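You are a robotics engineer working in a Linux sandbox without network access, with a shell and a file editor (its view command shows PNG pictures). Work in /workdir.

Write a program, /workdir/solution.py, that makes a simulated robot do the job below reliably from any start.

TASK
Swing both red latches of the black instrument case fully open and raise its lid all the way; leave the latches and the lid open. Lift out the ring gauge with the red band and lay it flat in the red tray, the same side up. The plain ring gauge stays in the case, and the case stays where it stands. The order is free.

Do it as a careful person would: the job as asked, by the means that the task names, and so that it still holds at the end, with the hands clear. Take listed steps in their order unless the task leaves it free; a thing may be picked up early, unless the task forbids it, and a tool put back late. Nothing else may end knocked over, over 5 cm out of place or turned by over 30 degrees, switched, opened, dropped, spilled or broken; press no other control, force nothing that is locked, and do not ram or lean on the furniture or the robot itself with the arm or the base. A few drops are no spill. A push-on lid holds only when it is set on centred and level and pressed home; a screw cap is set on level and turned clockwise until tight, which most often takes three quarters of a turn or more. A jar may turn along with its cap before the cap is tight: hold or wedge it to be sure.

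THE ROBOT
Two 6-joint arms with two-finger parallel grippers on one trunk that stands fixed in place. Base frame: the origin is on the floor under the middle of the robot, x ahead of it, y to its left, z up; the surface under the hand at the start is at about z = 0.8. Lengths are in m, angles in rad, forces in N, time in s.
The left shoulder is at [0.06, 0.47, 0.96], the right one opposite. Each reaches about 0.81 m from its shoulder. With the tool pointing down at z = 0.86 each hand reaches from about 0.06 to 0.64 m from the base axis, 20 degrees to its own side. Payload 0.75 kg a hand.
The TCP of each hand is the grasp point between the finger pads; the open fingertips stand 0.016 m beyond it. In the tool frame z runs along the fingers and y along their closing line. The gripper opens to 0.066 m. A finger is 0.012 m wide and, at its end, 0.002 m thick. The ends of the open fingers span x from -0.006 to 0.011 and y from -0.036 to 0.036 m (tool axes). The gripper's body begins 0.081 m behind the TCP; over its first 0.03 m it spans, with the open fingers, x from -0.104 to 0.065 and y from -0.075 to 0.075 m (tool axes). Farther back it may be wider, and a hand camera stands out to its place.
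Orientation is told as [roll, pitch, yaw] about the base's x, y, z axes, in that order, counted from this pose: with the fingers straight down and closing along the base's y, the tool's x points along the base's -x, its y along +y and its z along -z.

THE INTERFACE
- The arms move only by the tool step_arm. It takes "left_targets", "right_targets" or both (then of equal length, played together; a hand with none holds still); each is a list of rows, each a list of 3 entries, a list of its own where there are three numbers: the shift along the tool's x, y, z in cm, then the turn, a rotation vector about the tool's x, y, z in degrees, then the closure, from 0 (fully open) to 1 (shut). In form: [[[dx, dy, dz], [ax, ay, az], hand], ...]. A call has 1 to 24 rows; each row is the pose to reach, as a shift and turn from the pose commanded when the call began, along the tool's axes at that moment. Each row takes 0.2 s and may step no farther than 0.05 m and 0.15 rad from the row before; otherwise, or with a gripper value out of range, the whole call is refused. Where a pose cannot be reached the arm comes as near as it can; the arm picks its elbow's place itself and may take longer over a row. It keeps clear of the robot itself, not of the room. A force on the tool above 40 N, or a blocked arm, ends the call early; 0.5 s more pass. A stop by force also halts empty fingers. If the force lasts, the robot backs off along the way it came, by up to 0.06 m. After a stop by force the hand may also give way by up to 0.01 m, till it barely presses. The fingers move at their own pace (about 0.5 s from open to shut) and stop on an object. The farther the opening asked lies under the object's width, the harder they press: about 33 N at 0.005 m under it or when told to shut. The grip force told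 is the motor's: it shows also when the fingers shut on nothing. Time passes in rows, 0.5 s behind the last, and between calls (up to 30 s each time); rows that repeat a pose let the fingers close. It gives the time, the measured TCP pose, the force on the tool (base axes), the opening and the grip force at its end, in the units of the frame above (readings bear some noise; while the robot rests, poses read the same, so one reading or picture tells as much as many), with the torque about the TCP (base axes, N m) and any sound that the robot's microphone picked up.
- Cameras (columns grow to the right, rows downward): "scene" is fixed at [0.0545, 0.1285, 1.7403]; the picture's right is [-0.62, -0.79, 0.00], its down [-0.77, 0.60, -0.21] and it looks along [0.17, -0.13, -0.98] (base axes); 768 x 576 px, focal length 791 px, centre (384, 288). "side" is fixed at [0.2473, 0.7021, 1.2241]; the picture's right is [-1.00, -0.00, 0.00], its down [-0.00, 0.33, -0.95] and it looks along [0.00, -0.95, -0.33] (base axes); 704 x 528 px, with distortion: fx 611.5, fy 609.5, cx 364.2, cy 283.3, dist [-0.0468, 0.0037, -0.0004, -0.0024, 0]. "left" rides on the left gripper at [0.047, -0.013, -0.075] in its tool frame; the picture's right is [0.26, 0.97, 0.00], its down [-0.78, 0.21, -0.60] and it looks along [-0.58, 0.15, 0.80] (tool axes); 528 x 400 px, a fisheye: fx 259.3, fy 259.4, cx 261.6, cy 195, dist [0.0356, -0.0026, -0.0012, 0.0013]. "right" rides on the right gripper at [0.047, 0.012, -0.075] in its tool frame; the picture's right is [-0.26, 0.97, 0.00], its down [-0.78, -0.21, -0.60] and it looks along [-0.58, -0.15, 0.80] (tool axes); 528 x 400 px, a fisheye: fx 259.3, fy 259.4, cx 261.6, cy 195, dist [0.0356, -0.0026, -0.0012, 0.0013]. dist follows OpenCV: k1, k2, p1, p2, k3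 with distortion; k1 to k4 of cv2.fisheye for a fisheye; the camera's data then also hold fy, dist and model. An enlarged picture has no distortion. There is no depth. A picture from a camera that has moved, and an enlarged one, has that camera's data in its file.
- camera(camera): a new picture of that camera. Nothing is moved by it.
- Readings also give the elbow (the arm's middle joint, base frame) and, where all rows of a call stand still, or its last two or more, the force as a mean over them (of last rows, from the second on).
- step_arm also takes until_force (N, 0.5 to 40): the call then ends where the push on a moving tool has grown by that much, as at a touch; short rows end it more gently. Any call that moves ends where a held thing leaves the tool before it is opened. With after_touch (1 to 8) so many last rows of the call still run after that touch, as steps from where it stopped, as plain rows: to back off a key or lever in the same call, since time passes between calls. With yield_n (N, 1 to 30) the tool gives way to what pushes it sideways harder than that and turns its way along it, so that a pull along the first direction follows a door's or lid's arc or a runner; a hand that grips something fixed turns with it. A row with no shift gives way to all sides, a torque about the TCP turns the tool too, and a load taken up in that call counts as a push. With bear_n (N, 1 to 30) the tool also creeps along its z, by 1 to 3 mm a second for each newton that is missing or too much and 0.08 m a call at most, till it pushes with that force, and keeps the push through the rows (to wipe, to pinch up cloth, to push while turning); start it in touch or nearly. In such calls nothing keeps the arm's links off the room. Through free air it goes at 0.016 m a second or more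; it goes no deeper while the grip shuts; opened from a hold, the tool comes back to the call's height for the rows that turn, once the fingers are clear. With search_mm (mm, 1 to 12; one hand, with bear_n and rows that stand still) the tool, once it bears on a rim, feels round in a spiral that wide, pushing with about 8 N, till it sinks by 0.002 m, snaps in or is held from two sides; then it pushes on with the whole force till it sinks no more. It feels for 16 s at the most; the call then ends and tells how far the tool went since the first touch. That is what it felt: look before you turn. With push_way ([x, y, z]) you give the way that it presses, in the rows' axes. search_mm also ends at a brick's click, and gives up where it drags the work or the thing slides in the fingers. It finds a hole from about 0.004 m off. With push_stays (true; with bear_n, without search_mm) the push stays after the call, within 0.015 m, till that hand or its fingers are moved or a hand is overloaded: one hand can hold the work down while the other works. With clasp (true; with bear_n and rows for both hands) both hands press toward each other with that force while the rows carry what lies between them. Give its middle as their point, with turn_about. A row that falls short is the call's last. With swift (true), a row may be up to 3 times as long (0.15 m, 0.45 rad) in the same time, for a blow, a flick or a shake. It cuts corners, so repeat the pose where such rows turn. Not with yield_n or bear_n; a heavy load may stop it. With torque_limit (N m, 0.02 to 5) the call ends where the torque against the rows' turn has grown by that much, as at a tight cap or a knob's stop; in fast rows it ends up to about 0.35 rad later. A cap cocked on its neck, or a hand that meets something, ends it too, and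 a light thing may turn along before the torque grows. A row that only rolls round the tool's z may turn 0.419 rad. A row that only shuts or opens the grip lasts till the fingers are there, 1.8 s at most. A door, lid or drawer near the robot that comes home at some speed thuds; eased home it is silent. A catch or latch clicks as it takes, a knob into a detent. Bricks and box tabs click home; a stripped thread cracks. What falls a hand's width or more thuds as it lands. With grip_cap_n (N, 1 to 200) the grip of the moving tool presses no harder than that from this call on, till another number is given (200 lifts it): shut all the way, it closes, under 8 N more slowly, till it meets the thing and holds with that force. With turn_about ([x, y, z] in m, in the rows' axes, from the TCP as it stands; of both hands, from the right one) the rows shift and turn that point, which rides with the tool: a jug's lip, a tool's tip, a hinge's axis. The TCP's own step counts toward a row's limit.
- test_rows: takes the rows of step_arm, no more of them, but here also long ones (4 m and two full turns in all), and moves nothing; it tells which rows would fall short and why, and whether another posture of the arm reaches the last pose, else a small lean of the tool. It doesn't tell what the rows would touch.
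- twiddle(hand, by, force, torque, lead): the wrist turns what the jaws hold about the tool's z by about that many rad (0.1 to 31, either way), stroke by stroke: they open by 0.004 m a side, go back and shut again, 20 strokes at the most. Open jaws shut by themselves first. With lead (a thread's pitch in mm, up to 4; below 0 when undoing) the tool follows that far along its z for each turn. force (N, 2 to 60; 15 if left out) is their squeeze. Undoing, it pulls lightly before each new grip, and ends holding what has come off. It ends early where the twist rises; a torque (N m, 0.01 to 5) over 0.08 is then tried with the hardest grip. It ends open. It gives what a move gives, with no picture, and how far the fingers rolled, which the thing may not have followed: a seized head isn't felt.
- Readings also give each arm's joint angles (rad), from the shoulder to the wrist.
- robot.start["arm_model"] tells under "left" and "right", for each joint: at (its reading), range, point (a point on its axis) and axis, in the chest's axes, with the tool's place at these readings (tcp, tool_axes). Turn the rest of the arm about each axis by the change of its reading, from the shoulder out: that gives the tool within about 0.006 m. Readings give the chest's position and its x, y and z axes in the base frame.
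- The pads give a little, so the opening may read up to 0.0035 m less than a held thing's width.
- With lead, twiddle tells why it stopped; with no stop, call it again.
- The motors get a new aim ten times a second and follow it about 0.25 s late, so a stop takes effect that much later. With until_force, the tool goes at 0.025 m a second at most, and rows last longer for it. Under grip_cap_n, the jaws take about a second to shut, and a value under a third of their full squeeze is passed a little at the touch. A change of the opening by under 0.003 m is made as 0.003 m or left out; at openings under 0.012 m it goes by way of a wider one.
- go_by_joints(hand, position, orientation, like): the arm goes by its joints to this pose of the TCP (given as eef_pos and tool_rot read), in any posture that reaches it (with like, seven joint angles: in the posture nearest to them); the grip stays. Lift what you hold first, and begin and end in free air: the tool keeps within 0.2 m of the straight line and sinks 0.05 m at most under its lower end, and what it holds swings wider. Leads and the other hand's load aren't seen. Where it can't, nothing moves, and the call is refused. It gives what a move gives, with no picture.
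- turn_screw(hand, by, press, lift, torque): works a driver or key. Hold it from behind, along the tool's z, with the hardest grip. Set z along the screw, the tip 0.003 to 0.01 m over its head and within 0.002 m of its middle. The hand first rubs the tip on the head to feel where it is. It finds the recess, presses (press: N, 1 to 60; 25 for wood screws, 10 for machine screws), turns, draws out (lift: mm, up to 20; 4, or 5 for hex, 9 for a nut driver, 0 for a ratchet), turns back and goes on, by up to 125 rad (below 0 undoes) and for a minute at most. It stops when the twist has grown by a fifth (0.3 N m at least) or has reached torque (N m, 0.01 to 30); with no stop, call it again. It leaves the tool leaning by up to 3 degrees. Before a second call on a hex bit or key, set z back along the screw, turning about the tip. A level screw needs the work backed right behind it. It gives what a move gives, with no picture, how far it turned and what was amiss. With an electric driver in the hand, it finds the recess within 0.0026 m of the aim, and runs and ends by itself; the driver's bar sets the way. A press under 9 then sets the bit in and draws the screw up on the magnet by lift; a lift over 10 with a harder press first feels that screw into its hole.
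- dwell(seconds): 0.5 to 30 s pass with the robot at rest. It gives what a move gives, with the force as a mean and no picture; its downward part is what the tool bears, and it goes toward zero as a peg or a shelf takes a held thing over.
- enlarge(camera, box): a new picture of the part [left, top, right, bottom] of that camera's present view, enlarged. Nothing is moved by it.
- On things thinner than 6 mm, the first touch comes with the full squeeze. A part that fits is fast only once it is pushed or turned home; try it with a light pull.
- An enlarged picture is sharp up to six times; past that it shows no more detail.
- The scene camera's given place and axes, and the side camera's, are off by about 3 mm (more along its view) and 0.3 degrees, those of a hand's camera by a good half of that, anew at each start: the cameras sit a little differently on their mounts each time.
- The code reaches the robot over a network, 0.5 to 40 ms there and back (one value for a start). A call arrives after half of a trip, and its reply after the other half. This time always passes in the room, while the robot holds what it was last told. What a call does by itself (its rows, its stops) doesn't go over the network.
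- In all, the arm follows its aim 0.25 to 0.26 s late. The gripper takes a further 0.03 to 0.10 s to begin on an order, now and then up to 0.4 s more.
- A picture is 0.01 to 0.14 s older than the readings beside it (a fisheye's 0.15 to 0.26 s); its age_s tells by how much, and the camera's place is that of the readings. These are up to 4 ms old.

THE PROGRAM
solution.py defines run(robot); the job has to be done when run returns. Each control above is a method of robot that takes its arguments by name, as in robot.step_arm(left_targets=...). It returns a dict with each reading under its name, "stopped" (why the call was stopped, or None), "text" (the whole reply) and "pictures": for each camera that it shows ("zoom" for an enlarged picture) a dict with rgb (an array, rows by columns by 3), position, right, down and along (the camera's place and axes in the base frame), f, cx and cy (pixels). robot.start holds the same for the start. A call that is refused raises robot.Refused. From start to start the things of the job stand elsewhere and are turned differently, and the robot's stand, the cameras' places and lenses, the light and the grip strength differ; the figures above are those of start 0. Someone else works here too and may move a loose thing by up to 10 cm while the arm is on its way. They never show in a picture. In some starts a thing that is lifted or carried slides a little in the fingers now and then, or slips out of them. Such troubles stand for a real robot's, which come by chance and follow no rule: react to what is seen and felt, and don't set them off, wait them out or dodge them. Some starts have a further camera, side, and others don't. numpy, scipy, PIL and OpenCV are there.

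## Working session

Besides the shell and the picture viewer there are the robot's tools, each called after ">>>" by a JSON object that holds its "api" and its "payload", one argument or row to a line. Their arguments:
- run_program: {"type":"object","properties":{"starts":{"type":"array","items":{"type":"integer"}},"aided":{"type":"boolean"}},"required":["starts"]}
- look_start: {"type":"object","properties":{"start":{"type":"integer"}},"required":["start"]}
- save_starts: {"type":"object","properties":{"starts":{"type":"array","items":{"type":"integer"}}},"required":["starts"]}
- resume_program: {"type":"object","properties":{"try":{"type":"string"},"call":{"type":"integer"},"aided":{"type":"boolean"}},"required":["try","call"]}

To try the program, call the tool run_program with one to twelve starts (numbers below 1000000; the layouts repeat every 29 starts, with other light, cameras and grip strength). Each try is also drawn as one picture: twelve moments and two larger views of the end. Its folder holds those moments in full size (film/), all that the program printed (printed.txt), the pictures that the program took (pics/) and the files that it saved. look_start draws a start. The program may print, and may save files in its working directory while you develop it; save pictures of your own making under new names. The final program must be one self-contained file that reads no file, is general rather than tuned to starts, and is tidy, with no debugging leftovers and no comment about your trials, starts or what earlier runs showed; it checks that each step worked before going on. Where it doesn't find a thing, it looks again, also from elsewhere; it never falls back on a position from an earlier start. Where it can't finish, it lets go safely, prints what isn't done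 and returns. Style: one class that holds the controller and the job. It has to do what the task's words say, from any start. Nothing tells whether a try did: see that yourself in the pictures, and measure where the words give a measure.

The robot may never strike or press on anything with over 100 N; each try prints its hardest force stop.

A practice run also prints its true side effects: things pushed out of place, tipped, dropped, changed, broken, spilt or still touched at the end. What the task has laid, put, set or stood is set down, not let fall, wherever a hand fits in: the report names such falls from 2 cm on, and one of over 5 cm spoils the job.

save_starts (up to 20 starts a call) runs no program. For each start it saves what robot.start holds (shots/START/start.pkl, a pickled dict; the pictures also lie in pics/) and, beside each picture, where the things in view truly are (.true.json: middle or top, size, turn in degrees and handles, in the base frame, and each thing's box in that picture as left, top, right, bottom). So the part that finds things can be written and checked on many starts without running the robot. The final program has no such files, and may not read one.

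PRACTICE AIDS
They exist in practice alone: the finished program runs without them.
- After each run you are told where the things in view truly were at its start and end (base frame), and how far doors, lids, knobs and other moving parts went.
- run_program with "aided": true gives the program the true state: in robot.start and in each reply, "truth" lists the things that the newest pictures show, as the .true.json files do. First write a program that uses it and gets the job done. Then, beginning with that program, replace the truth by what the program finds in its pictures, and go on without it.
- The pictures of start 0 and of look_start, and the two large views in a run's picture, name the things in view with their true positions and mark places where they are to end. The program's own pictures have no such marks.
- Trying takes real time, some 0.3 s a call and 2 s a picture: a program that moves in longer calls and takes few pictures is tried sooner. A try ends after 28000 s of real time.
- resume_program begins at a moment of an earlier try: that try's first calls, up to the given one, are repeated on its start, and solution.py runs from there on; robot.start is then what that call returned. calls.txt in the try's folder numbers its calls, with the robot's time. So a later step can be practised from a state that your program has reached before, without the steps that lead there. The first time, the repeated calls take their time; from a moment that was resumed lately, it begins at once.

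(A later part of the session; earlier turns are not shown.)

```bash
cd /workdir && cat dev/job.py
```

```text
"""Open the instrument case and move the red-banded ring gauge into the red tray."""
import itertools

import cv2
import numpy as np
from scipy.ndimage import map_coordinates
from scipy.optimize import least_squares, minimize
from scipy.spatial.transform import Rotation

MM = 0.001
UP = np.array([0.0, 0.0, 1.0])
HANDS = ("left", "right")
SIDE = {"left": 1, "right": -1}

# The robot. Points on the fingers are given in the tool's axes.
JOINTS = [0, 1, 3, 4, 5, 6]
JOINT_LAG = np.radians([[-0.15, -1.4, -0.35, -0.05, -0.1, -0.1], [0.15, 0.5, 0.4, 0.05, 0.1, 0.1]])
POINTING_DOWN = np.diag([-1.0, 1.0, -1.0])
ARM_REACH = 0.597
WRIST_TO_TCP = 0.2
NOSE = np.array([-1.6, 0, 16]) * MM
TIP = np.array([3, 0, 16]) * MM
PAD = np.array([3, 0, 9]) * MM
FINGER_EDGES = np.array([[[14.07, 11.09, -10], [7.66, 4.19, 15.88]],
                         [[7.66, 0, 15.88], [-1.64, 0, 16.02]],
                         [[-1.64, 0, 16.02], [-10.46, 2.3, -10]]]) * MM

# The case. Its origin lies between the latch pivots; x points to the hinge, y to the left.
BENCH_Z = 0.8
PIVOT_Z = BENCH_Z + 0.019
WALL_Z = BENCH_Z + 0.036
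LATCH_SPACING = 0.184
LATCH_WIDTH = 0.028
LATCH_OPEN = 80
KEEPER_WIDTH = 0.024
CASE_MIDDLE = np.array([94, 0, 0]) * MM
CASE_SIZE = np.array([180, 240]) * MM
HINGE = np.array([184, 0, 17]) * MM
LID_OPEN = 100

# The ring gauge, whose band runs round its middle, and the tray.
RING_RADIUS = 0.03
RING_HEIGHT = 0.018
BAND_Z = BENCH_Z + 0.014
TRAY_SIZE = np.array([140, 110]) * MM
TRAY_RIM_Z = BENCH_Z + 0.025
TRAY_FLOOR_Z = BENCH_Z + 0.003


class CaseJob:
    """Controller for the two arms and their cameras, and the job done with them."""

    def __init__(self, robot):
        self.robot = robot
        self.now = robot.start
        self.model = robot.start["arm_model"]
        self.chest = np.array(robot.start["chest position"])
        self.sent = {hand: self.reading(hand) for hand in HANDS}
        self.aim_joints = {hand: self.joints(hand) for hand in HANDS}
        self.lag = {hand: JOINT_LAG.copy() for hand in HANDS}
        self.sense = {hand: np.ones(6, int) for hand in HANDS}
        self.closure = dict.fromkeys(HANDS, 0.0)
        self.finger_views = {hand: [] for hand in HANDS}
        self.finger_votes = dict.fromkeys(HANDS, 0.0)
        self.camera_error = {hand: np.zeros(3) for hand in HANDS}
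        # What the looks at the latches refine: both arms' joint offsets, and the case's x, y and yaw.
        self.estimate = np.zeros(15)
        self.spread = np.diag(np.r_[np.full(12, np.radians(1.5)), np.ones(3)] ** 2)
        self.case_origin = np.zeros(3)
        self.latch_shape = self.latch_points()
        self.latch_angle = dict.fromkeys(HANDS, 0.0)
        self.latch_touched = dict.fromkeys(HANDS, False)

    # ------------------------------------------------------------------ geometry

    @staticmethod
    def turn(axis, degrees):
        return Rotation.from_euler(axis, degrees, degrees=True).as_matrix()

    def tool(self, lean, yaw):
        """Tool axes with the fingers leaning forward from straight down, heading along yaw."""
        return self.turn("z", yaw) @ self.turn("y", -lean) @ POINTING_DOWN

    @property
    def case_yaw(self):
        return np.degrees(self.estimate[14])

    def case_axes(self, pitch=0.0):
        return self.turn("z", self.case_yaw) @ self.turn("y", pitch)

    def on_case(self, point):
        return self.case_origin + self.case_axes() @ point

    def pivot(self, side):
        return self.on_case([0, SIDE[side] * LATCH_SPACING / 2, 0])

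    @staticmethod
    def other(hand):
        return HANDS[hand == "left"]

    def shoulder(self, hand):
        return self.chest + self.model[hand]["point"][1]

    def stretch(self, hand, position, axes):
        """Distance from shoulder to wrist that a tool pose needs."""
        return np.linalg.norm(position - WRIST_TO_TCP * axes[:, 2] - self.shoulder(hand))

    def nearer_hand(self, point):
        return min(HANDS, key=lambda hand: np.linalg.norm(point - self.shoulder(hand)))

    # ------------------------------------------------------------------ the arms

    def forward(self, hand, joints):
        """TCP, tool axes and Jacobian at these joint angles."""
        model = self.model[hand]
        frame, origin, ways, points = np.eye(3), self.chest, [], []
        for index, angle in zip(JOINTS, joints):
            axis, point = np.array(model["axis"][index]), np.array(model["point"][index])
            ways.append(frame @ axis)
            points.append(origin + frame @ point)
            frame = frame @ cv2.Rodrigues(axis / np.linalg.norm(axis) * (angle - model["at"][index]))[0]
            origin = points[-1] - frame @ point
        position = origin + frame @ model["tcp"]
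        axes = Rotation.from_matrix(frame @ np.transpose(model["tool_axes"])).as_matrix()
        return position, axes, np.hstack([np.cross(ways, position - points), ways]).T

    def inverse(self, hand, position, axes, joints):
        """Joint angles near the given ones that bring the tool as near to the pose as can be."""
        low, high = np.array(self.model[hand]["range"])[JOINTS].T
        for _ in range(12):
            here, frame, jacobian = self.forward(hand, joints)
            error = np.r_[position - here, Rotation.from_matrix(axes @ frame.T).as_rotvec()]
            if np.linalg.norm(error) < 2e-5:
                break
            step = np.linalg.solve(jacobian.T @ jacobian + 1e-4 * np.eye(6), jacobian.T @ error)
            joints = np.clip(joints + step / max(1, np.abs(step).max() / 0.2), low + 0.06, high - 0.06)
        return joints

    def offsets(self, hand):
        first = 6 * HANDS.index(hand)
        return self.estimate[first:first + 6]

    def reading(self, hand):
        axes = Rotation.from_euler("xyz", self.now[hand + "_tool_rot"]).as_matrix() @ POINTING_DOWN
        return np.array(self.now[hand + "_eef_pos"]), axes

    def joints(self, hand):
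        return self.inverse(hand, *self.reading(hand), np.array(self.now[hand + "_joint angles"])[JOINTS])

    def pose(self, hand):
        """Where the tool is: its reading, corrected for the joint offsets."""
        return self.forward(hand, self.joints(hand) + self.offsets(hand))[:2]

    def aim(self, hand):
        """Where the tool is meant to be."""
        return self.forward(hand, self.aim_joints[hand] + self.offsets(hand))[:2]

    def width(self, hand):
        return self.now[hand + "_width"]

    @staticmethod
    def line(start, end, step, most_turn):
        """Evenly spaced poses after start, up to end."""
        spin = Rotation.from_matrix(end[1] @ start[1].T).as_rotvec()
        count = int(max(np.linalg.norm(end[0] - start[0]) / step, np.linalg.norm(spin) / most_turn)) + 1
        return [(start[0] + share * (end[0] - start[0]), Rotation.from_rotvec(share * spin).as_matrix() @ start[1])
                for share in np.arange(1, count + 1) / count]

    def command(self, hand):
        """The pose to order so that each joint, trailing by its friction, rests at its aim."""
        return self.forward(hand, self.aim_joints[hand] + self.lag[hand][self.sense[hand], range(6)])[:2]

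    def send(self, hand, commands):
        """Order the poses one after another; false if the robot stopped on the way."""
        poses = [self.sent[hand]]
        for pose in commands:
            poses += self.line(poses[-1], pose, 0.048, 0.145)
        poses = poses[1:] + poses[-1:]
        for first in range(0, len(poses), 24):
            part = poses[first:first + 24]
            origin, frame = self.sent[hand]
            rows = [[(100 * frame.T @ (position - origin)).tolist(),
                     Rotation.from_matrix(frame.T @ axes).as_rotvec(degrees=True).tolist(),
                     self.closure[hand]] for position, axes in part]
            self.now = self.robot.step_arm(**{hand + "_targets": rows})
            self.sent[hand] = part[-1]
            if self.now["stopped"]:
                self.sent[hand] = self.reading(hand)
                self.aim_joints[hand] = self.joints(hand)
                return False
        return True

    def play(self, hand, poses):
        """Run the tool through the poses."""
        commands = []
        for position, axes in poses:
            before = self.aim_joints[hand]
            after = self.inverse(hand, position, axes, before + self.offsets(hand)) - self.offsets(hand)
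            self.sense[hand] = np.where(abs(after - before) > 5e-4, after > before, self.sense[hand])
            self.aim_joints[hand] = after
            commands.append(self.command(hand))
        return self.send(hand, commands)

    def move(self, hand, position, axes, step=0.025):
        """Go along a straight line, slowing down at its end."""
        poses = [self.aim(hand)] + self.line(self.aim(hand), (position, axes), step, 0.11)
        return self.play(hand, poses[1:-1] + self.line(poses[-2], poses[-1], step / 2.5, 0.045))

    def shift(self, hand, offset, step=0.015):
        position, axes = self.aim(hand)
        return self.move(hand, position + offset, axes, step)

    def settle(self, hand, rounds, tolerance=0.9 * MM):
        """In free air, learn how far each joint trails and close the gap to the aim."""
        for _ in range(rounds):
            if np.linalg.norm(self.aim(hand)[0] - self.pose(hand)[0]) < tolerance:
                break
            error = self.aim_joints[hand] - self.joints(hand)
            self.lag[hand][self.sense[hand], range(6)] += 0.8 * error
            self.lag[hand] = np.clip(self.lag[hand], JOINT_LAG - 0.025, JOINT_LAG + 0.025)
            self.sense[hand] = np.where(abs(error) > 1e-3, error > 0, self.sense[hand])
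            if not self.send(hand, [self.command(hand)]):
                return False
        return True

    def go(self, hand, position, axes, rounds=1, step=0.025):
        return self.move(hand, position, axes, step) and self.settle(hand, rounds)

    def swing(self, hand, centre, degrees, step=4):
        """Turn the hand rigidly about the line through centre along the case's y."""
        position, axes = self.aim(hand)
        count = int(abs(degrees) / step) + 1
        turns = [self.case_axes(degrees * k / count) @ self.case_axes().T for k in range(1, count + 1)]
        return self.play(hand, [(centre + turn @ (position - centre), turn @ axes) for turn in turns])

    def grip(self, hand, closure):
        self.closure[hand] = closure
        self.send(hand, [self.sent[hand]])
        return self.width(hand)

    def park(self, hand):
        """Draw the empty hand back over the gap in front of the bench, on its own side."""
        position, axes = self.aim(hand)
        rest = np.array([0.22, 0.42 * SIDE[hand], 1.1])
        if np.linalg.norm(position - rest) < 0.04:
            return
        if position[2] < 0.95:
            self.move(hand, np.array([position[0] - 0.04, position[1], 0.97]), axes)
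        self.closure[hand] = 0.0
        self.move(hand, rest, self.tool(10, -20 * SIDE[hand]), 0.035)

    # ------------------------------------------------------------------ cameras

    @staticmethod
    def project(view, points):
        offsets = np.atleast_2d(points) - view["position"]
        x, y, z = offsets @ view["right"], offsets @ view["down"], offsets @ view["along"]
        if view.get("model") == "fisheye":
            radius = np.hypot(x, y) + 1e-12
            angle = np.arctan2(radius, z)
            scale = angle * np.polyval([*view["dist"][::-1], 1], angle ** 2) / radius
        else:
            scale = 1 / z
        return np.stack([view["cx"] + view["f"] * x * scale,
                         view["cy"] + view.get("fy", view["f"]) * y * scale], -1)

    @staticmethod
    def rays(view, pixels):
        flat = (np.atleast_2d(pixels) - [view["cx"], view["cy"]]) / [view["f"], view.get("fy", view["f"])]
        if view.get("model") == "fisheye":
            radius = np.linalg.norm(flat, axis=1) + 1e-12
            angle = radius
            for _ in range(8):
                angle = radius / np.polyval([*view["dist"][::-1], 1], angle ** 2)
            local = np.c_[flat * (np.sin(angle) / radius)[:, None], np.cos(angle)]
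        else:
            if "dist" in view:
                flat = cv2.undistortPoints(flat[:, None], np.eye(3), np.array(view["dist"]))[:, 0]
            local = np.c_[flat, np.ones(len(flat))]
        world = local @ np.array([view["right"], view["down"], view["along"]])
        return world / np.linalg.norm(world, axis=1, keepdims=True)

    def on_level(self, view, pixels, z):
        """Where the pixels' rays meet the level plane at height z."""
        rays = self.rays(view, pixels)
        return view["position"] + rays * ((z - view["position"][2]) / np.minimum(rays[:, 2:], -1e-3))

    def corrected(self, camera, picture):
        """The picture with the place and axes that its camera truly has."""
        view = dict(picture, position=np.array(picture["position"], float))
        if camera in HANDS:
            (read, read_axes), (position, axes) = self.reading(camera), self.pose(camera)
            view["position"] = position + axes @ (read_axes.T @ (view["position"] - read) - self.camera_error[camera])
            view.update({key: axes @ read_axes.T @ view[key] for key in ("right", "down", "along")})
        return view

    def look(self, camera, calibrate=False):
        picture = self.robot.camera(camera=camera)["pictures"][camera]
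        if calibrate:
            self.calibrate(camera, picture)
        return self.corrected(camera, picture)

    def enlarge(self, camera, view, point, half):
        """An enlarged picture round the point, which the given view shows."""
        rows, columns = view["rgb"].shape[:2]
        u, v = np.clip(self.project(view, point)[0], half, [columns - half, rows - half]).astype(int).tolist()
        reply = self.robot.enlarge(camera=camera, box=[u - half, v - half, u + half, v + half])
        return self.corrected(camera, reply["pictures"]["zoom"])

    def calibrate(self, hand, picture):
        """Find how the hand's camera sits on its mount from the finger edges that it sees."""
        position, axes = self.reading(hand)
        points, along, sides = [], [], []
        for side, (start, end) in itertools.product((-1, 1), FINGER_EDGES):
            for share in np.linspace(0.12, 0.9, 14 if abs(end[2] - start[2]) > 0.01 else 8):
                point = start + share * (end - start) + [0, self.width(hand) / 2, 0]
                points.append(position + axes @ (point * [1, side, 1]))
                along.append(axes @ ((end - start) * [1, side, 1]))
                sides.append([side])
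        points = np.array(points)
        way = self.project(picture, points + 0.03 * np.array(along)) - self.project(picture, points)
        normal = way[:, ::-1] * [-1, 1] * sides / np.linalg.norm(way, axis=1, keepdims=True)
        grey = cv2.GaussianBlur(picture["rgb"].mean(2, dtype=np.float32), (0, 0), 0.8)
< truncated lines 325-334 >
... 8), repeat=3)), float)
        self.finger_views[hand].append(score)
        self.finger_votes[hand] = self.finger_votes[hand] + score(grid)
        best = grid[np.argmax(self.finger_votes[hand])]
        fit = minimize(lambda error: -sum(view(error)[0] for view in self.finger_views[hand]), best,
                       method="Nelder-Mead",
                       options=dict(xatol=0.03, fatol=1e-3, initial_simplex=best + 0.6 * np.eye(4, 3)))
        self.camera_error[hand] = fit.x * MM

    def lookouts(self):
        """Pictures of the bench from one place after another, with the arms out of the way."""
        for hand in HANDS:
            self.park(hand)
        yield self.look("scene")
        for y, hand in itertools.product((0.2, 0.0), HANDS):
            self.move(hand, np.array([0.22, y * SIDE[hand], 1.03]), self.tool(0, 0))
            view = self.look(hand)
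            self.park(hand)
            yield view

    @staticmethod
    def redness(view):
        image = cv2.GaussianBlur(view["rgb"].astype(np.float32), (0, 0), 0.7)
        excess = image[..., 0] - image[..., 1:].max(2)
        return excess, (excess > 35) & (excess > 0.3 * image[..., 0])

    def red_patches(self, view, least):
        """Outlines of the red patches with at least so many pixels, the largest first."""
        excess, mask = self.redness(view)
        count, labels, stats, _ = cv2.connectedComponentsWithStats(mask.astype(np.uint8))
        outlines = []
        for label in sorted(range(1, count), key=lambda label: -stats[label, 4]):
            x, y, wide, high, area = stats[label]
            if area < least:
                break
            corner = np.maximum([x - 4, y - 4], 0)
            window = np.s_[corner[1]:y + high + 4, corner[0]:x + wide + 4]
            patch = labels[window] == label
            values = excess[window] * cv2.dilate(patch.astype(np.uint8), np.ones((5, 5)))
            fine = cv2.resize(values, None, fx=4, fy=4) > 0.5 * np.median(values[patch])
            contours, _ = cv2.findContours(fine.astype(np.uint8), cv2.RETR_EXTERNAL, cv2.CHAIN_APPROX_SIMPLE)
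            outlines.append((max(contours, key=cv2.contourArea)[:, 0] + 0.5) / 4 - 0.5 + corner)
        return outlines

    def silhouette(self, view, outline):
        """A function telling by how many pixels a body's points stand out beyond the outline, all round."""
        rays = self.rays(view, outline)
        middle = rays.mean(0) / np.linalg.norm(rays.mean(0))
        across = np.cross(view["down"], middle)
        across /= np.linalg.norm(across)
        frame = np.stack([across, np.cross(middle, across), middle], 1)
        angles = np.linspace(0, 2 * np.pi, 48, endpoint=False)
        ways = np.stack([np.cos(angles), np.sin(angles)])

        def extent(directions):
            local = directions @ frame
            return (local[:, :2] / local[:, 2:] @ ways).max(0) * view["f"]

        seen = extent(rays)
        return lambda points: extent(points - view["position"]) - seen

    # ------------------------------------------------------------------ the case

    @staticmethod
    def latch_points():
        """Points that span a shut latch (plate, hook and pin), from its pivot."""
        ball = np.array([way for way in itertools.product((-1, 0, 1), repeat=3) if any(way)], float)
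        ball /= np.linalg.norm(ball, axis=1, keepdims=True)
        plate = np.array(list(itertools.product((-5.9, -5.3), (-11.9, 11.9), (-1.3, 32.4))))
        hook = list(itertools.product((-5.9, 4), (-13.9, 13.9), (27.3, 34.3)))
        pin = [(3.3 * np.cos(angle), y, 3.3 * np.sin(angle))
               for angle in np.arange(12) * np.pi / 6 for y in (-13.5, 13.5)]
        return np.vstack([(plate[:, None] + 2.1 * ball).reshape(-1, 3), hook, pin]) * MM

    def latch_middle(self, side):
        """The middle of a latch as it now stands, from its pivot."""
        return self.case_axes(-self.latch_angle[side]) @ np.array([-3, 0, 18]) * MM

    def latch_pair(self, view):
        """The case's x, y and yaw from two latch-sized red patches that stand as its latches do."""
        spots = []
        for outline in self.red_patches(view, 25):
            spot = {}
            for side in HANDS:
                middle = self.latch_middle(side)
                flat = self.on_level(view, outline, PIVOT_Z + middle[2])
                spot[side] = (flat.min(0) + flat.max(0)) / 2 - middle
            if 0.018 < np.ptp(flat, axis=0).max() < 0.08:
                spots.append(spot)
        best, least = None, 16
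        for left, right in itertools.permutations(spots, 2):
            span = left["left"] - right["right"]
            yaw = np.arctan2(-span[0], span[1])
            cost = ((np.linalg.norm(span) - LATCH_SPACING) / 0.005) ** 2 + (yaw / 0.19) ** 2
            if cost < least:
                best, least = np.r_[(left["left"] + right["right"])[:2] / 2, yaw], cost
        return best

    def find_case(self):
        for view in self.lookouts():
            found = self.latch_pair(view)
            if found is not None:
                self.estimate[12:] = found
                self.spread[12:], self.spread[:, 12:] = 0, 0
                self.doubt_case(*((0.03, 4) if view.get("model") == "fisheye" else (0.008, 0.8)))
                self.case_origin = np.r_[found[:2], PIVOT_Z]
                return
        raise RuntimeError("the case was not found")

    def doubt_case(self, distance, degrees):
        """Allow for the case having shifted and turned by about so much."""
        self.spread[12:, 12:] += np.diag([distance, distance, np.radians(degrees)]) ** 2

    def fit_latch(self, view, side):
        """Pivot, and roll, opening angle and yaw in the case's axes, of the latch in a close view."""
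        patches = self.red_patches(view, 3000)
        if not patches:
            return None
        near, frame = self.pivot(side), self.case_axes()
        expected = self.project(view, near + self.latch_middle(side))
        misfit = self.silhouette(view, min(patches, key=lambda patch: np.linalg.norm(patch.mean(0) - expected)))

        def residuals(x):
            axes = frame @ self.turn("yxz", [-x[4], x[3], x[5]])
            return np.r_[misfit(self.latch_shape @ axes.T + near + x[:3] * MM) / 0.4, x[:3] / 20, x[[3, 5]] / 3]

        fit = min((least_squares(residuals, [0, 0, 0, 0, angle, 0], loss="soft_l1") for angle in (0, 40, 80)),
                  key=lambda fit: fit.cost)
        if 0.4 * np.sqrt(np.mean(fit.fun[:48] ** 2)) > 2.5 or np.linalg.norm(fit.x[:3]) > 40:
            return None
        return near + fit.x[:3] * MM, fit.x[3:]

    def view_latch(self, hand, side, calibrate=False):
        view = self.look(hand, calibrate)
        return self.fit_latch(self.enlarge(hand, view, self.pivot(side) + self.latch_middle(side), 80), side)

    def sight_latch(self, hand, side, calibrate=False):
        """Measure a latch with the free hand's camera, and refine the case's place and the joint offsets."""
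        found = self.view_latch(hand, side, calibrate)
        if found is None:
            return False
        pivot, (roll, angle, yaw) = found
        position, _, jacobian = self.forward(hand, self.joints(hand) + self.offsets(hand))
        sway = np.vstack([jacobian[:3] + np.cross(jacobian[3:].T, pivot - position).T,
                          self.case_axes().T @ jacobian[3:]])
        arm = self.pivot(side) - self.case_origin
        columns = 6 * HANDS.index(hand) + np.arange(6)
        effect = np.zeros((6, 15))
        effect[:, columns] = -sway
        effect[:2, 12:14], effect[:3, 14], effect[5, 14] = np.eye(2), np.cross(UP, arm), 1
        surprise = np.r_[pivot - arm - [*self.estimate[12:14], PIVOT_Z], np.radians([roll, -angle, yaw])]
        noise = np.diag(np.r_[np.array([0.8, 0.8, 1.2]) * MM,
                              np.radians([0.7, 1000 if self.latch_touched[side] else 1, 0.9])] ** 2)
        if surprise @ np.linalg.solve(effect @ self.spread @ effect.T + noise, surprise) > 35:
            self.doubt_case(0.03, 8)
        gain = self.spread @ effect.T @ np.linalg.inv(effect @ self.spread @ effect.T + noise)
        change = gain @ surprise
        self.estimate = self.estimate + change
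        self.spread = self.spread - gain @ effect @ self.spread
        moved = sway @ change[columns]
        self.case_origin = self.case_origin + pivot + moved[:3] - self.pivot(side)
        self.latch_angle[side] = angle - np.degrees(moved[4]) if self.latch_touched[side] else 0.0
        return True

    def hover_latch(self, hand, side, leans=(20,)):
        """Stand over a latch and measure it; look for the case anew if it is not there."""
        self.closure[hand] = 0.0
        for _ in range(3):
            for lean in leans:
                axes = self.tool(lean, self.case_yaw)
                self.go(hand, self.pivot(side) + self.case_axes() @ [-0.015, 0, 0.065] - axes @ NOSE, axes)
                if not self.sight_latch(hand, side, calibrate=True):
                    break
            else:
                return
            self.find_case()
        raise RuntimeError(f"the {side} latch could not be made out")

    def pinch(self, hand, side, spot, lean, thickness):
        """Close the fingers on both sides of a spot, given from the latch's pivot."""
        self.closure[hand] = 0.25
        for standoff, rounds in (([-0.008, 0, 0.014], 1), ([0, 0, 0], 3)):
            axes = self.tool(lean, self.case_yaw)
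            target = self.pivot(side) + self.case_axes() @ (spot + standoff) - axes @ NOSE
            if not self.go(hand, target, axes, rounds, 0.015) or any(standoff) and not self.sight_latch(hand, side):
                return False
        self.doubt_case(0.004, 1.5)
        return abs(self.grip(hand, 1.0) - thickness) < 4 * MM

    def pull_latch(self, hand, side):
        """Pry the latch off its catch, with the lid's edge as a fulcrum, and swing it half open."""
        angle = self.latch_angle[side]
        spot = self.turn("y", -angle) @ np.array([1.5, 0, 23]) * MM
        if self.pinch(hand, side, spot, 14, LATCH_WIDTH):
            self.latch_touched[side] = True
            pivot = self.pivot(side)
            for degrees in (17, 6, 6, 6):
                if angle > 5.5 or not self.swing(hand, self.pivot(side) + 0.033 * UP, degrees):
                    break
                seen = self.view_latch(hand, side)
                if seen:
                    pivot, angle = seen[0], seen[1][1]
            if angle > 5.5:
                self.swing(hand, pivot, angle - 48)
        self.grip(hand, 0.0)
        self.shift(hand, -0.025 * self.aim(hand)[1][:, 2])

    def press_latch(self, hand, side):
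        """Press the half-open latch down to its stop with the shut fingertips."""
        axes = self.tool(12, self.case_yaw)
        hook = np.array([4, 0, 30]) * MM
        path = [self.pivot(side) + self.case_axes(-angle) @ hook - axes @ TIP
                for angle in np.linspace(min(self.latch_angle[side], LATCH_OPEN), LATCH_OPEN, 6)]
        path += [path[-1] - depth * UP for depth in (0.004, 0.008)]
        self.closure[hand] = 0.97
        if self.go(hand, path[0] + 0.012 * UP, axes, 2, 0.012):
            self.play(hand, [(point, axes) for point in path])
        self.doubt_case(0.002, 0.7)
        self.shift(hand, 0.04 * UP)

    def open_latch(self, side):
        hand = self.nearer_hand(self.pivot(side))
        self.park(self.other(hand))
        self.hover_latch(hand, side, (45, 0))
        pressed = False
        for _ in range(6):
            if self.latch_angle[side] < 33:
                self.pull_latch(hand, side)
            else:
                self.press_latch(hand, side)
                pressed = True
            self.hover_latch(hand, side)
            if pressed and self.latch_angle[side] > LATCH_OPEN - 2:
                return
        raise RuntimeError(f"the {side} latch is not fully open")

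    # ------------------------------------------------------------------ the lid

    def lift_lid(self, hand, side):
        """Lift the lid by the keeper behind a latch; its hinge then holds it."""
        held = (self.pinch(hand, side, np.array([3.5, 0, 23]) * MM, 45, KEEPER_WIDTH)
                and self.swing(hand, self.on_case(HINGE), 38, 3)
                and self.width(hand) > KEEPER_WIDTH - 4 * MM)
        self.grip(hand, 0.0)
        self.shift(hand, self.case_axes() @ [-0.05, 0, 0.01])
        return held

    def push_lid(self, hand, start, end):
        """Put the shut fingertips under the lid and push it over."""
        hinge = self.on_case(HINGE + [0, SIDE[hand] * 0.055, 0])
        axes = self.tool(72, self.case_yaw)

        def spot(angle, radius, gap):
            return hinge + self.case_axes(angle) @ [-radius, 0, -gap] - axes @ NOSE

        self.closure[hand] = 0.97
        self.go(hand, spot(start, 0.215, 0.025), axes)
        self.move(hand, spot(start, 0.16, 0.025), axes, 0.015)
        self.play(hand, [(spot(angle, 0.16, 0), axes) for angle in np.linspace(start - 5, end - 6, 20)])
        for angle in (end - 4, end - 2, end, end + 1.5):
            self.move(hand, spot(angle, 0.16, 0), axes)
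            nose = self.case_axes().T @ (self.pose(hand)[0] + self.pose(hand)[1] @ NOSE - hinge)
            self.robot.say('nose angle', angle, np.degrees(np.arctan2(nose[2], -nose[0])).round(1))
            if angle == end - 4:
                self.look(hand)
        self.doubt_case(0.004, 1.5)
        self.shift(hand, self.case_axes() @ [-0.1, 0, 0], 0.025)

    def raise_lid(self):
        hand = self.nearer_hand(self.case_origin)
        self.park(self.other(hand))
        if self.lift_lid(hand, hand):
            self.push_lid(hand, 34, LID_OPEN)

    # ------------------------------------------------------------------ the job

    def run(self):
        for hand in HANDS:
            self.calibrate(hand, self.robot.start["pictures"][hand])
        self.find_case()
        last = self.nearer_hand(self.case_origin)
        self.open_latch(self.other(last))
        self.open_latch(last)
        self.raise_lid()
        self.experiment(last)

    def experiment(self, hand):
        views = []
        def keep(v):
            views.append(dict(view=v, T=dict(self.robot.T), origin=self.case_origin, yaw=self.case_yaw)); return v
        self.closure[hand] = 0.0
        self.go(hand, self.on_case([0.0, 0.03 * SIDE[hand], 0.12]), self.tool(50, 0))
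        keep(self.look(hand))
        self.park(hand)
        keep(self.look("scene"))
        centre = self.on_case(CASE_MIDDLE)
        axes = self.tool(30, -35 * SIDE[hand])
        self.go(hand, centre + [-0.04, 0, 0.1], axes)
        keep(self.look(hand))
        self.go(hand, centre + [-0.01, -0.05, 0.04], axes)
        view = keep(self.look(hand))
        keep(self.enlarge(hand, view, centre + [0, -0.05, 0], 100))
        self.park(hand)
        pickle.dump(views, open('views.pkl', 'wb'))


def run(robot):
    CaseJob(robot).run()
```

```bash
cd /workdir && cat dev/harness.py && cat dev/mk.sh dev/pr.sh && ls runs dev
```

```text
# ======================= dev harness (not part of the final program) =======================
import pickle, functools, traceback, sys
class _Spy:
    def __init__(s, robot):
        s.r = robot; s.start = robot.start; s.Refused = robot.Refused; s.log = []; s.T = {}; s.n = 0; s.f = open('dev.txt', 'w'); s.T0 = {}
        s.eat(robot.start); s.last = ''
    def eat(s, r):
        for t in r.get('truth', []) or []:
            s.T[t['name']] = t; s.T0.setdefault(t['name'], t)
    def tline(s):
        T, T0 = s.T, s.T0; o = []
        for n, k in (('left case latch', 'L'), ('right case latch', 'R')):
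            if n in T:
                d = np.round((np.array(T[n]['pivot']) - T0[n]['pivot']) * 1000).astype(int)
                o.append(f"{k}{T[n]['now']:.0f}({d[0]},{d[1]},{d[2]})")
        if 'instrument case lid' in T: o.append(f"lid{T['instrument case lid']['now']:.1f}")
        for n, k in (('red-banded ring gauge', 'ring'), ('scrap tray', 'tray')):
            if n in T and (k == 'ring' and T.get('instrument case lid', {}).get('now', 0) > 90 or T[n]['centre'] != T0[n]['centre']): o.append(f"{k}{T[n]['centre']}t{T[n].get('tilt')}".replace(' ', ''))
        return ' '.join(o)
    def say(s, *a):
        print(s.n, *a, file=s.f, flush=True)
    def __getattr__(s, name):
        f = getattr(s.r, name)
        def g(**kw):
            r = f(**kw); s.n += 1; s.eat(r)
            s.log.append(dict(n=s.n, name=name, kw=kw, r={k: v for k, v in r.items() if k not in ('pictures', 'text', 'truth')}, T=dict(s.T)))
            if name == 'step_arm':
                h = 'left' if 'left_targets' in kw else 'right'
                j = s.job; j.now = r; p = j.pose(h)[0]
                s.say('   .', h[0], len(kw[h + '_targets']), np.round(p * 1000).astype(int).tolist(), 'e', np.round((j.aim(h)[0] - p) * 1000, 1).tolist(), 'w', r[h + '_width'], s.tline(), *[v for k, v in r.items() if 'sound' in k or 'heard' in k])
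                if r['stopped']: s.say('STOPPED', r['stopped'])
            return r
        return g
def _fmt(x):
    if isinstance(x, np.ndarray) and x.size == 3 and abs(x).max() > 1.5: return str(x.round(1).tolist())
    if isinstance(x, np.ndarray): return str(np.round(x * 1000, 1).tolist()) if x.size <= 3 else ('M' + str(np.round(Rotation.from_matrix(x).as_euler('yxz', degrees=True), 1).tolist()) if x.shape == (3, 3) else 'A')
    if isinstance(x, (tuple, list)): return '(' + ','.join(map(_fmt, x)) + ')'
    if isinstance(x, dict): return '' if 'rgb' in x else '{' + ','.join(map(_fmt, x.values())) + '}'
    if isinstance(x, float): return f'{x:.3f}'
    return str(x)
_WATCH = 'find_case fit_latch sight_latch pinch pull_latch press_latch lift_lid push_lid lid_angle fit_ring find_ring find_tray fit_tray take_ring set_down carry ring_in_tray grasp_plan relay_spot'.split()
def _wrap(name):
    f = getattr(CaseJob, name)
    @functools.wraps(f)
    def g(self, *a, **k):
        r = f(self, *a, **k); s = self.robot
        extra = {'find_case': lambda: (self.case_origin, self.case_yaw), 'sight_latch': lambda: (self.pivot(a[1]), np.degrees(self.offsets(a[0])).round(1).tolist().__str__(), self.latch_angle[a[1]]), 'calibrate': lambda: self.camera_error[a[0]], 'hover_latch': lambda: self.latch_angle[a[1]]}.get(name, lambda: '')()
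        s.say(name, *[x for x in a if isinstance(x, str)], '->', _fmt(r).replace(' ', ''), _fmt(extra).replace(' ', ''), '|', s.tline())
        return r
    setattr(CaseJob, name, g)
for _n in _WATCH:
    if hasattr(CaseJob, _n): _wrap(_n)
def run(robot):
    spy = _Spy(robot)
    try: spy.job = CaseJob(spy); spy.job.run()
    except Exception: spy.say('EXC', traceback.format_exc()); print('EXC', traceback.format_exc()[-300:])
    pickle.dump(spy.log, open('log.pkl', 'wb'))
cd /workdir; cat dev/job.py ${1:+dev/$1.py} dev/harness.py > solution.py; python3 -c "import solution"
cat $1/dev.txt | sed 's/, /,/g; s/   \. / /' | cut -c1-200
dev:
base.py
e6.py
e7.py
fake.py
fitfinger.py
fitjoint.py
fitmodel.py
fric.py
harness.py
job.py
mk.sh
old
pr.sh
sheet.py
t_find.py
vis.py
x.py

runs:
003_start0
004_start1
005_start1
006_start1
007_start1
008_start1
009_start1
010_start0
010_start11
010_start19
011_start11
```

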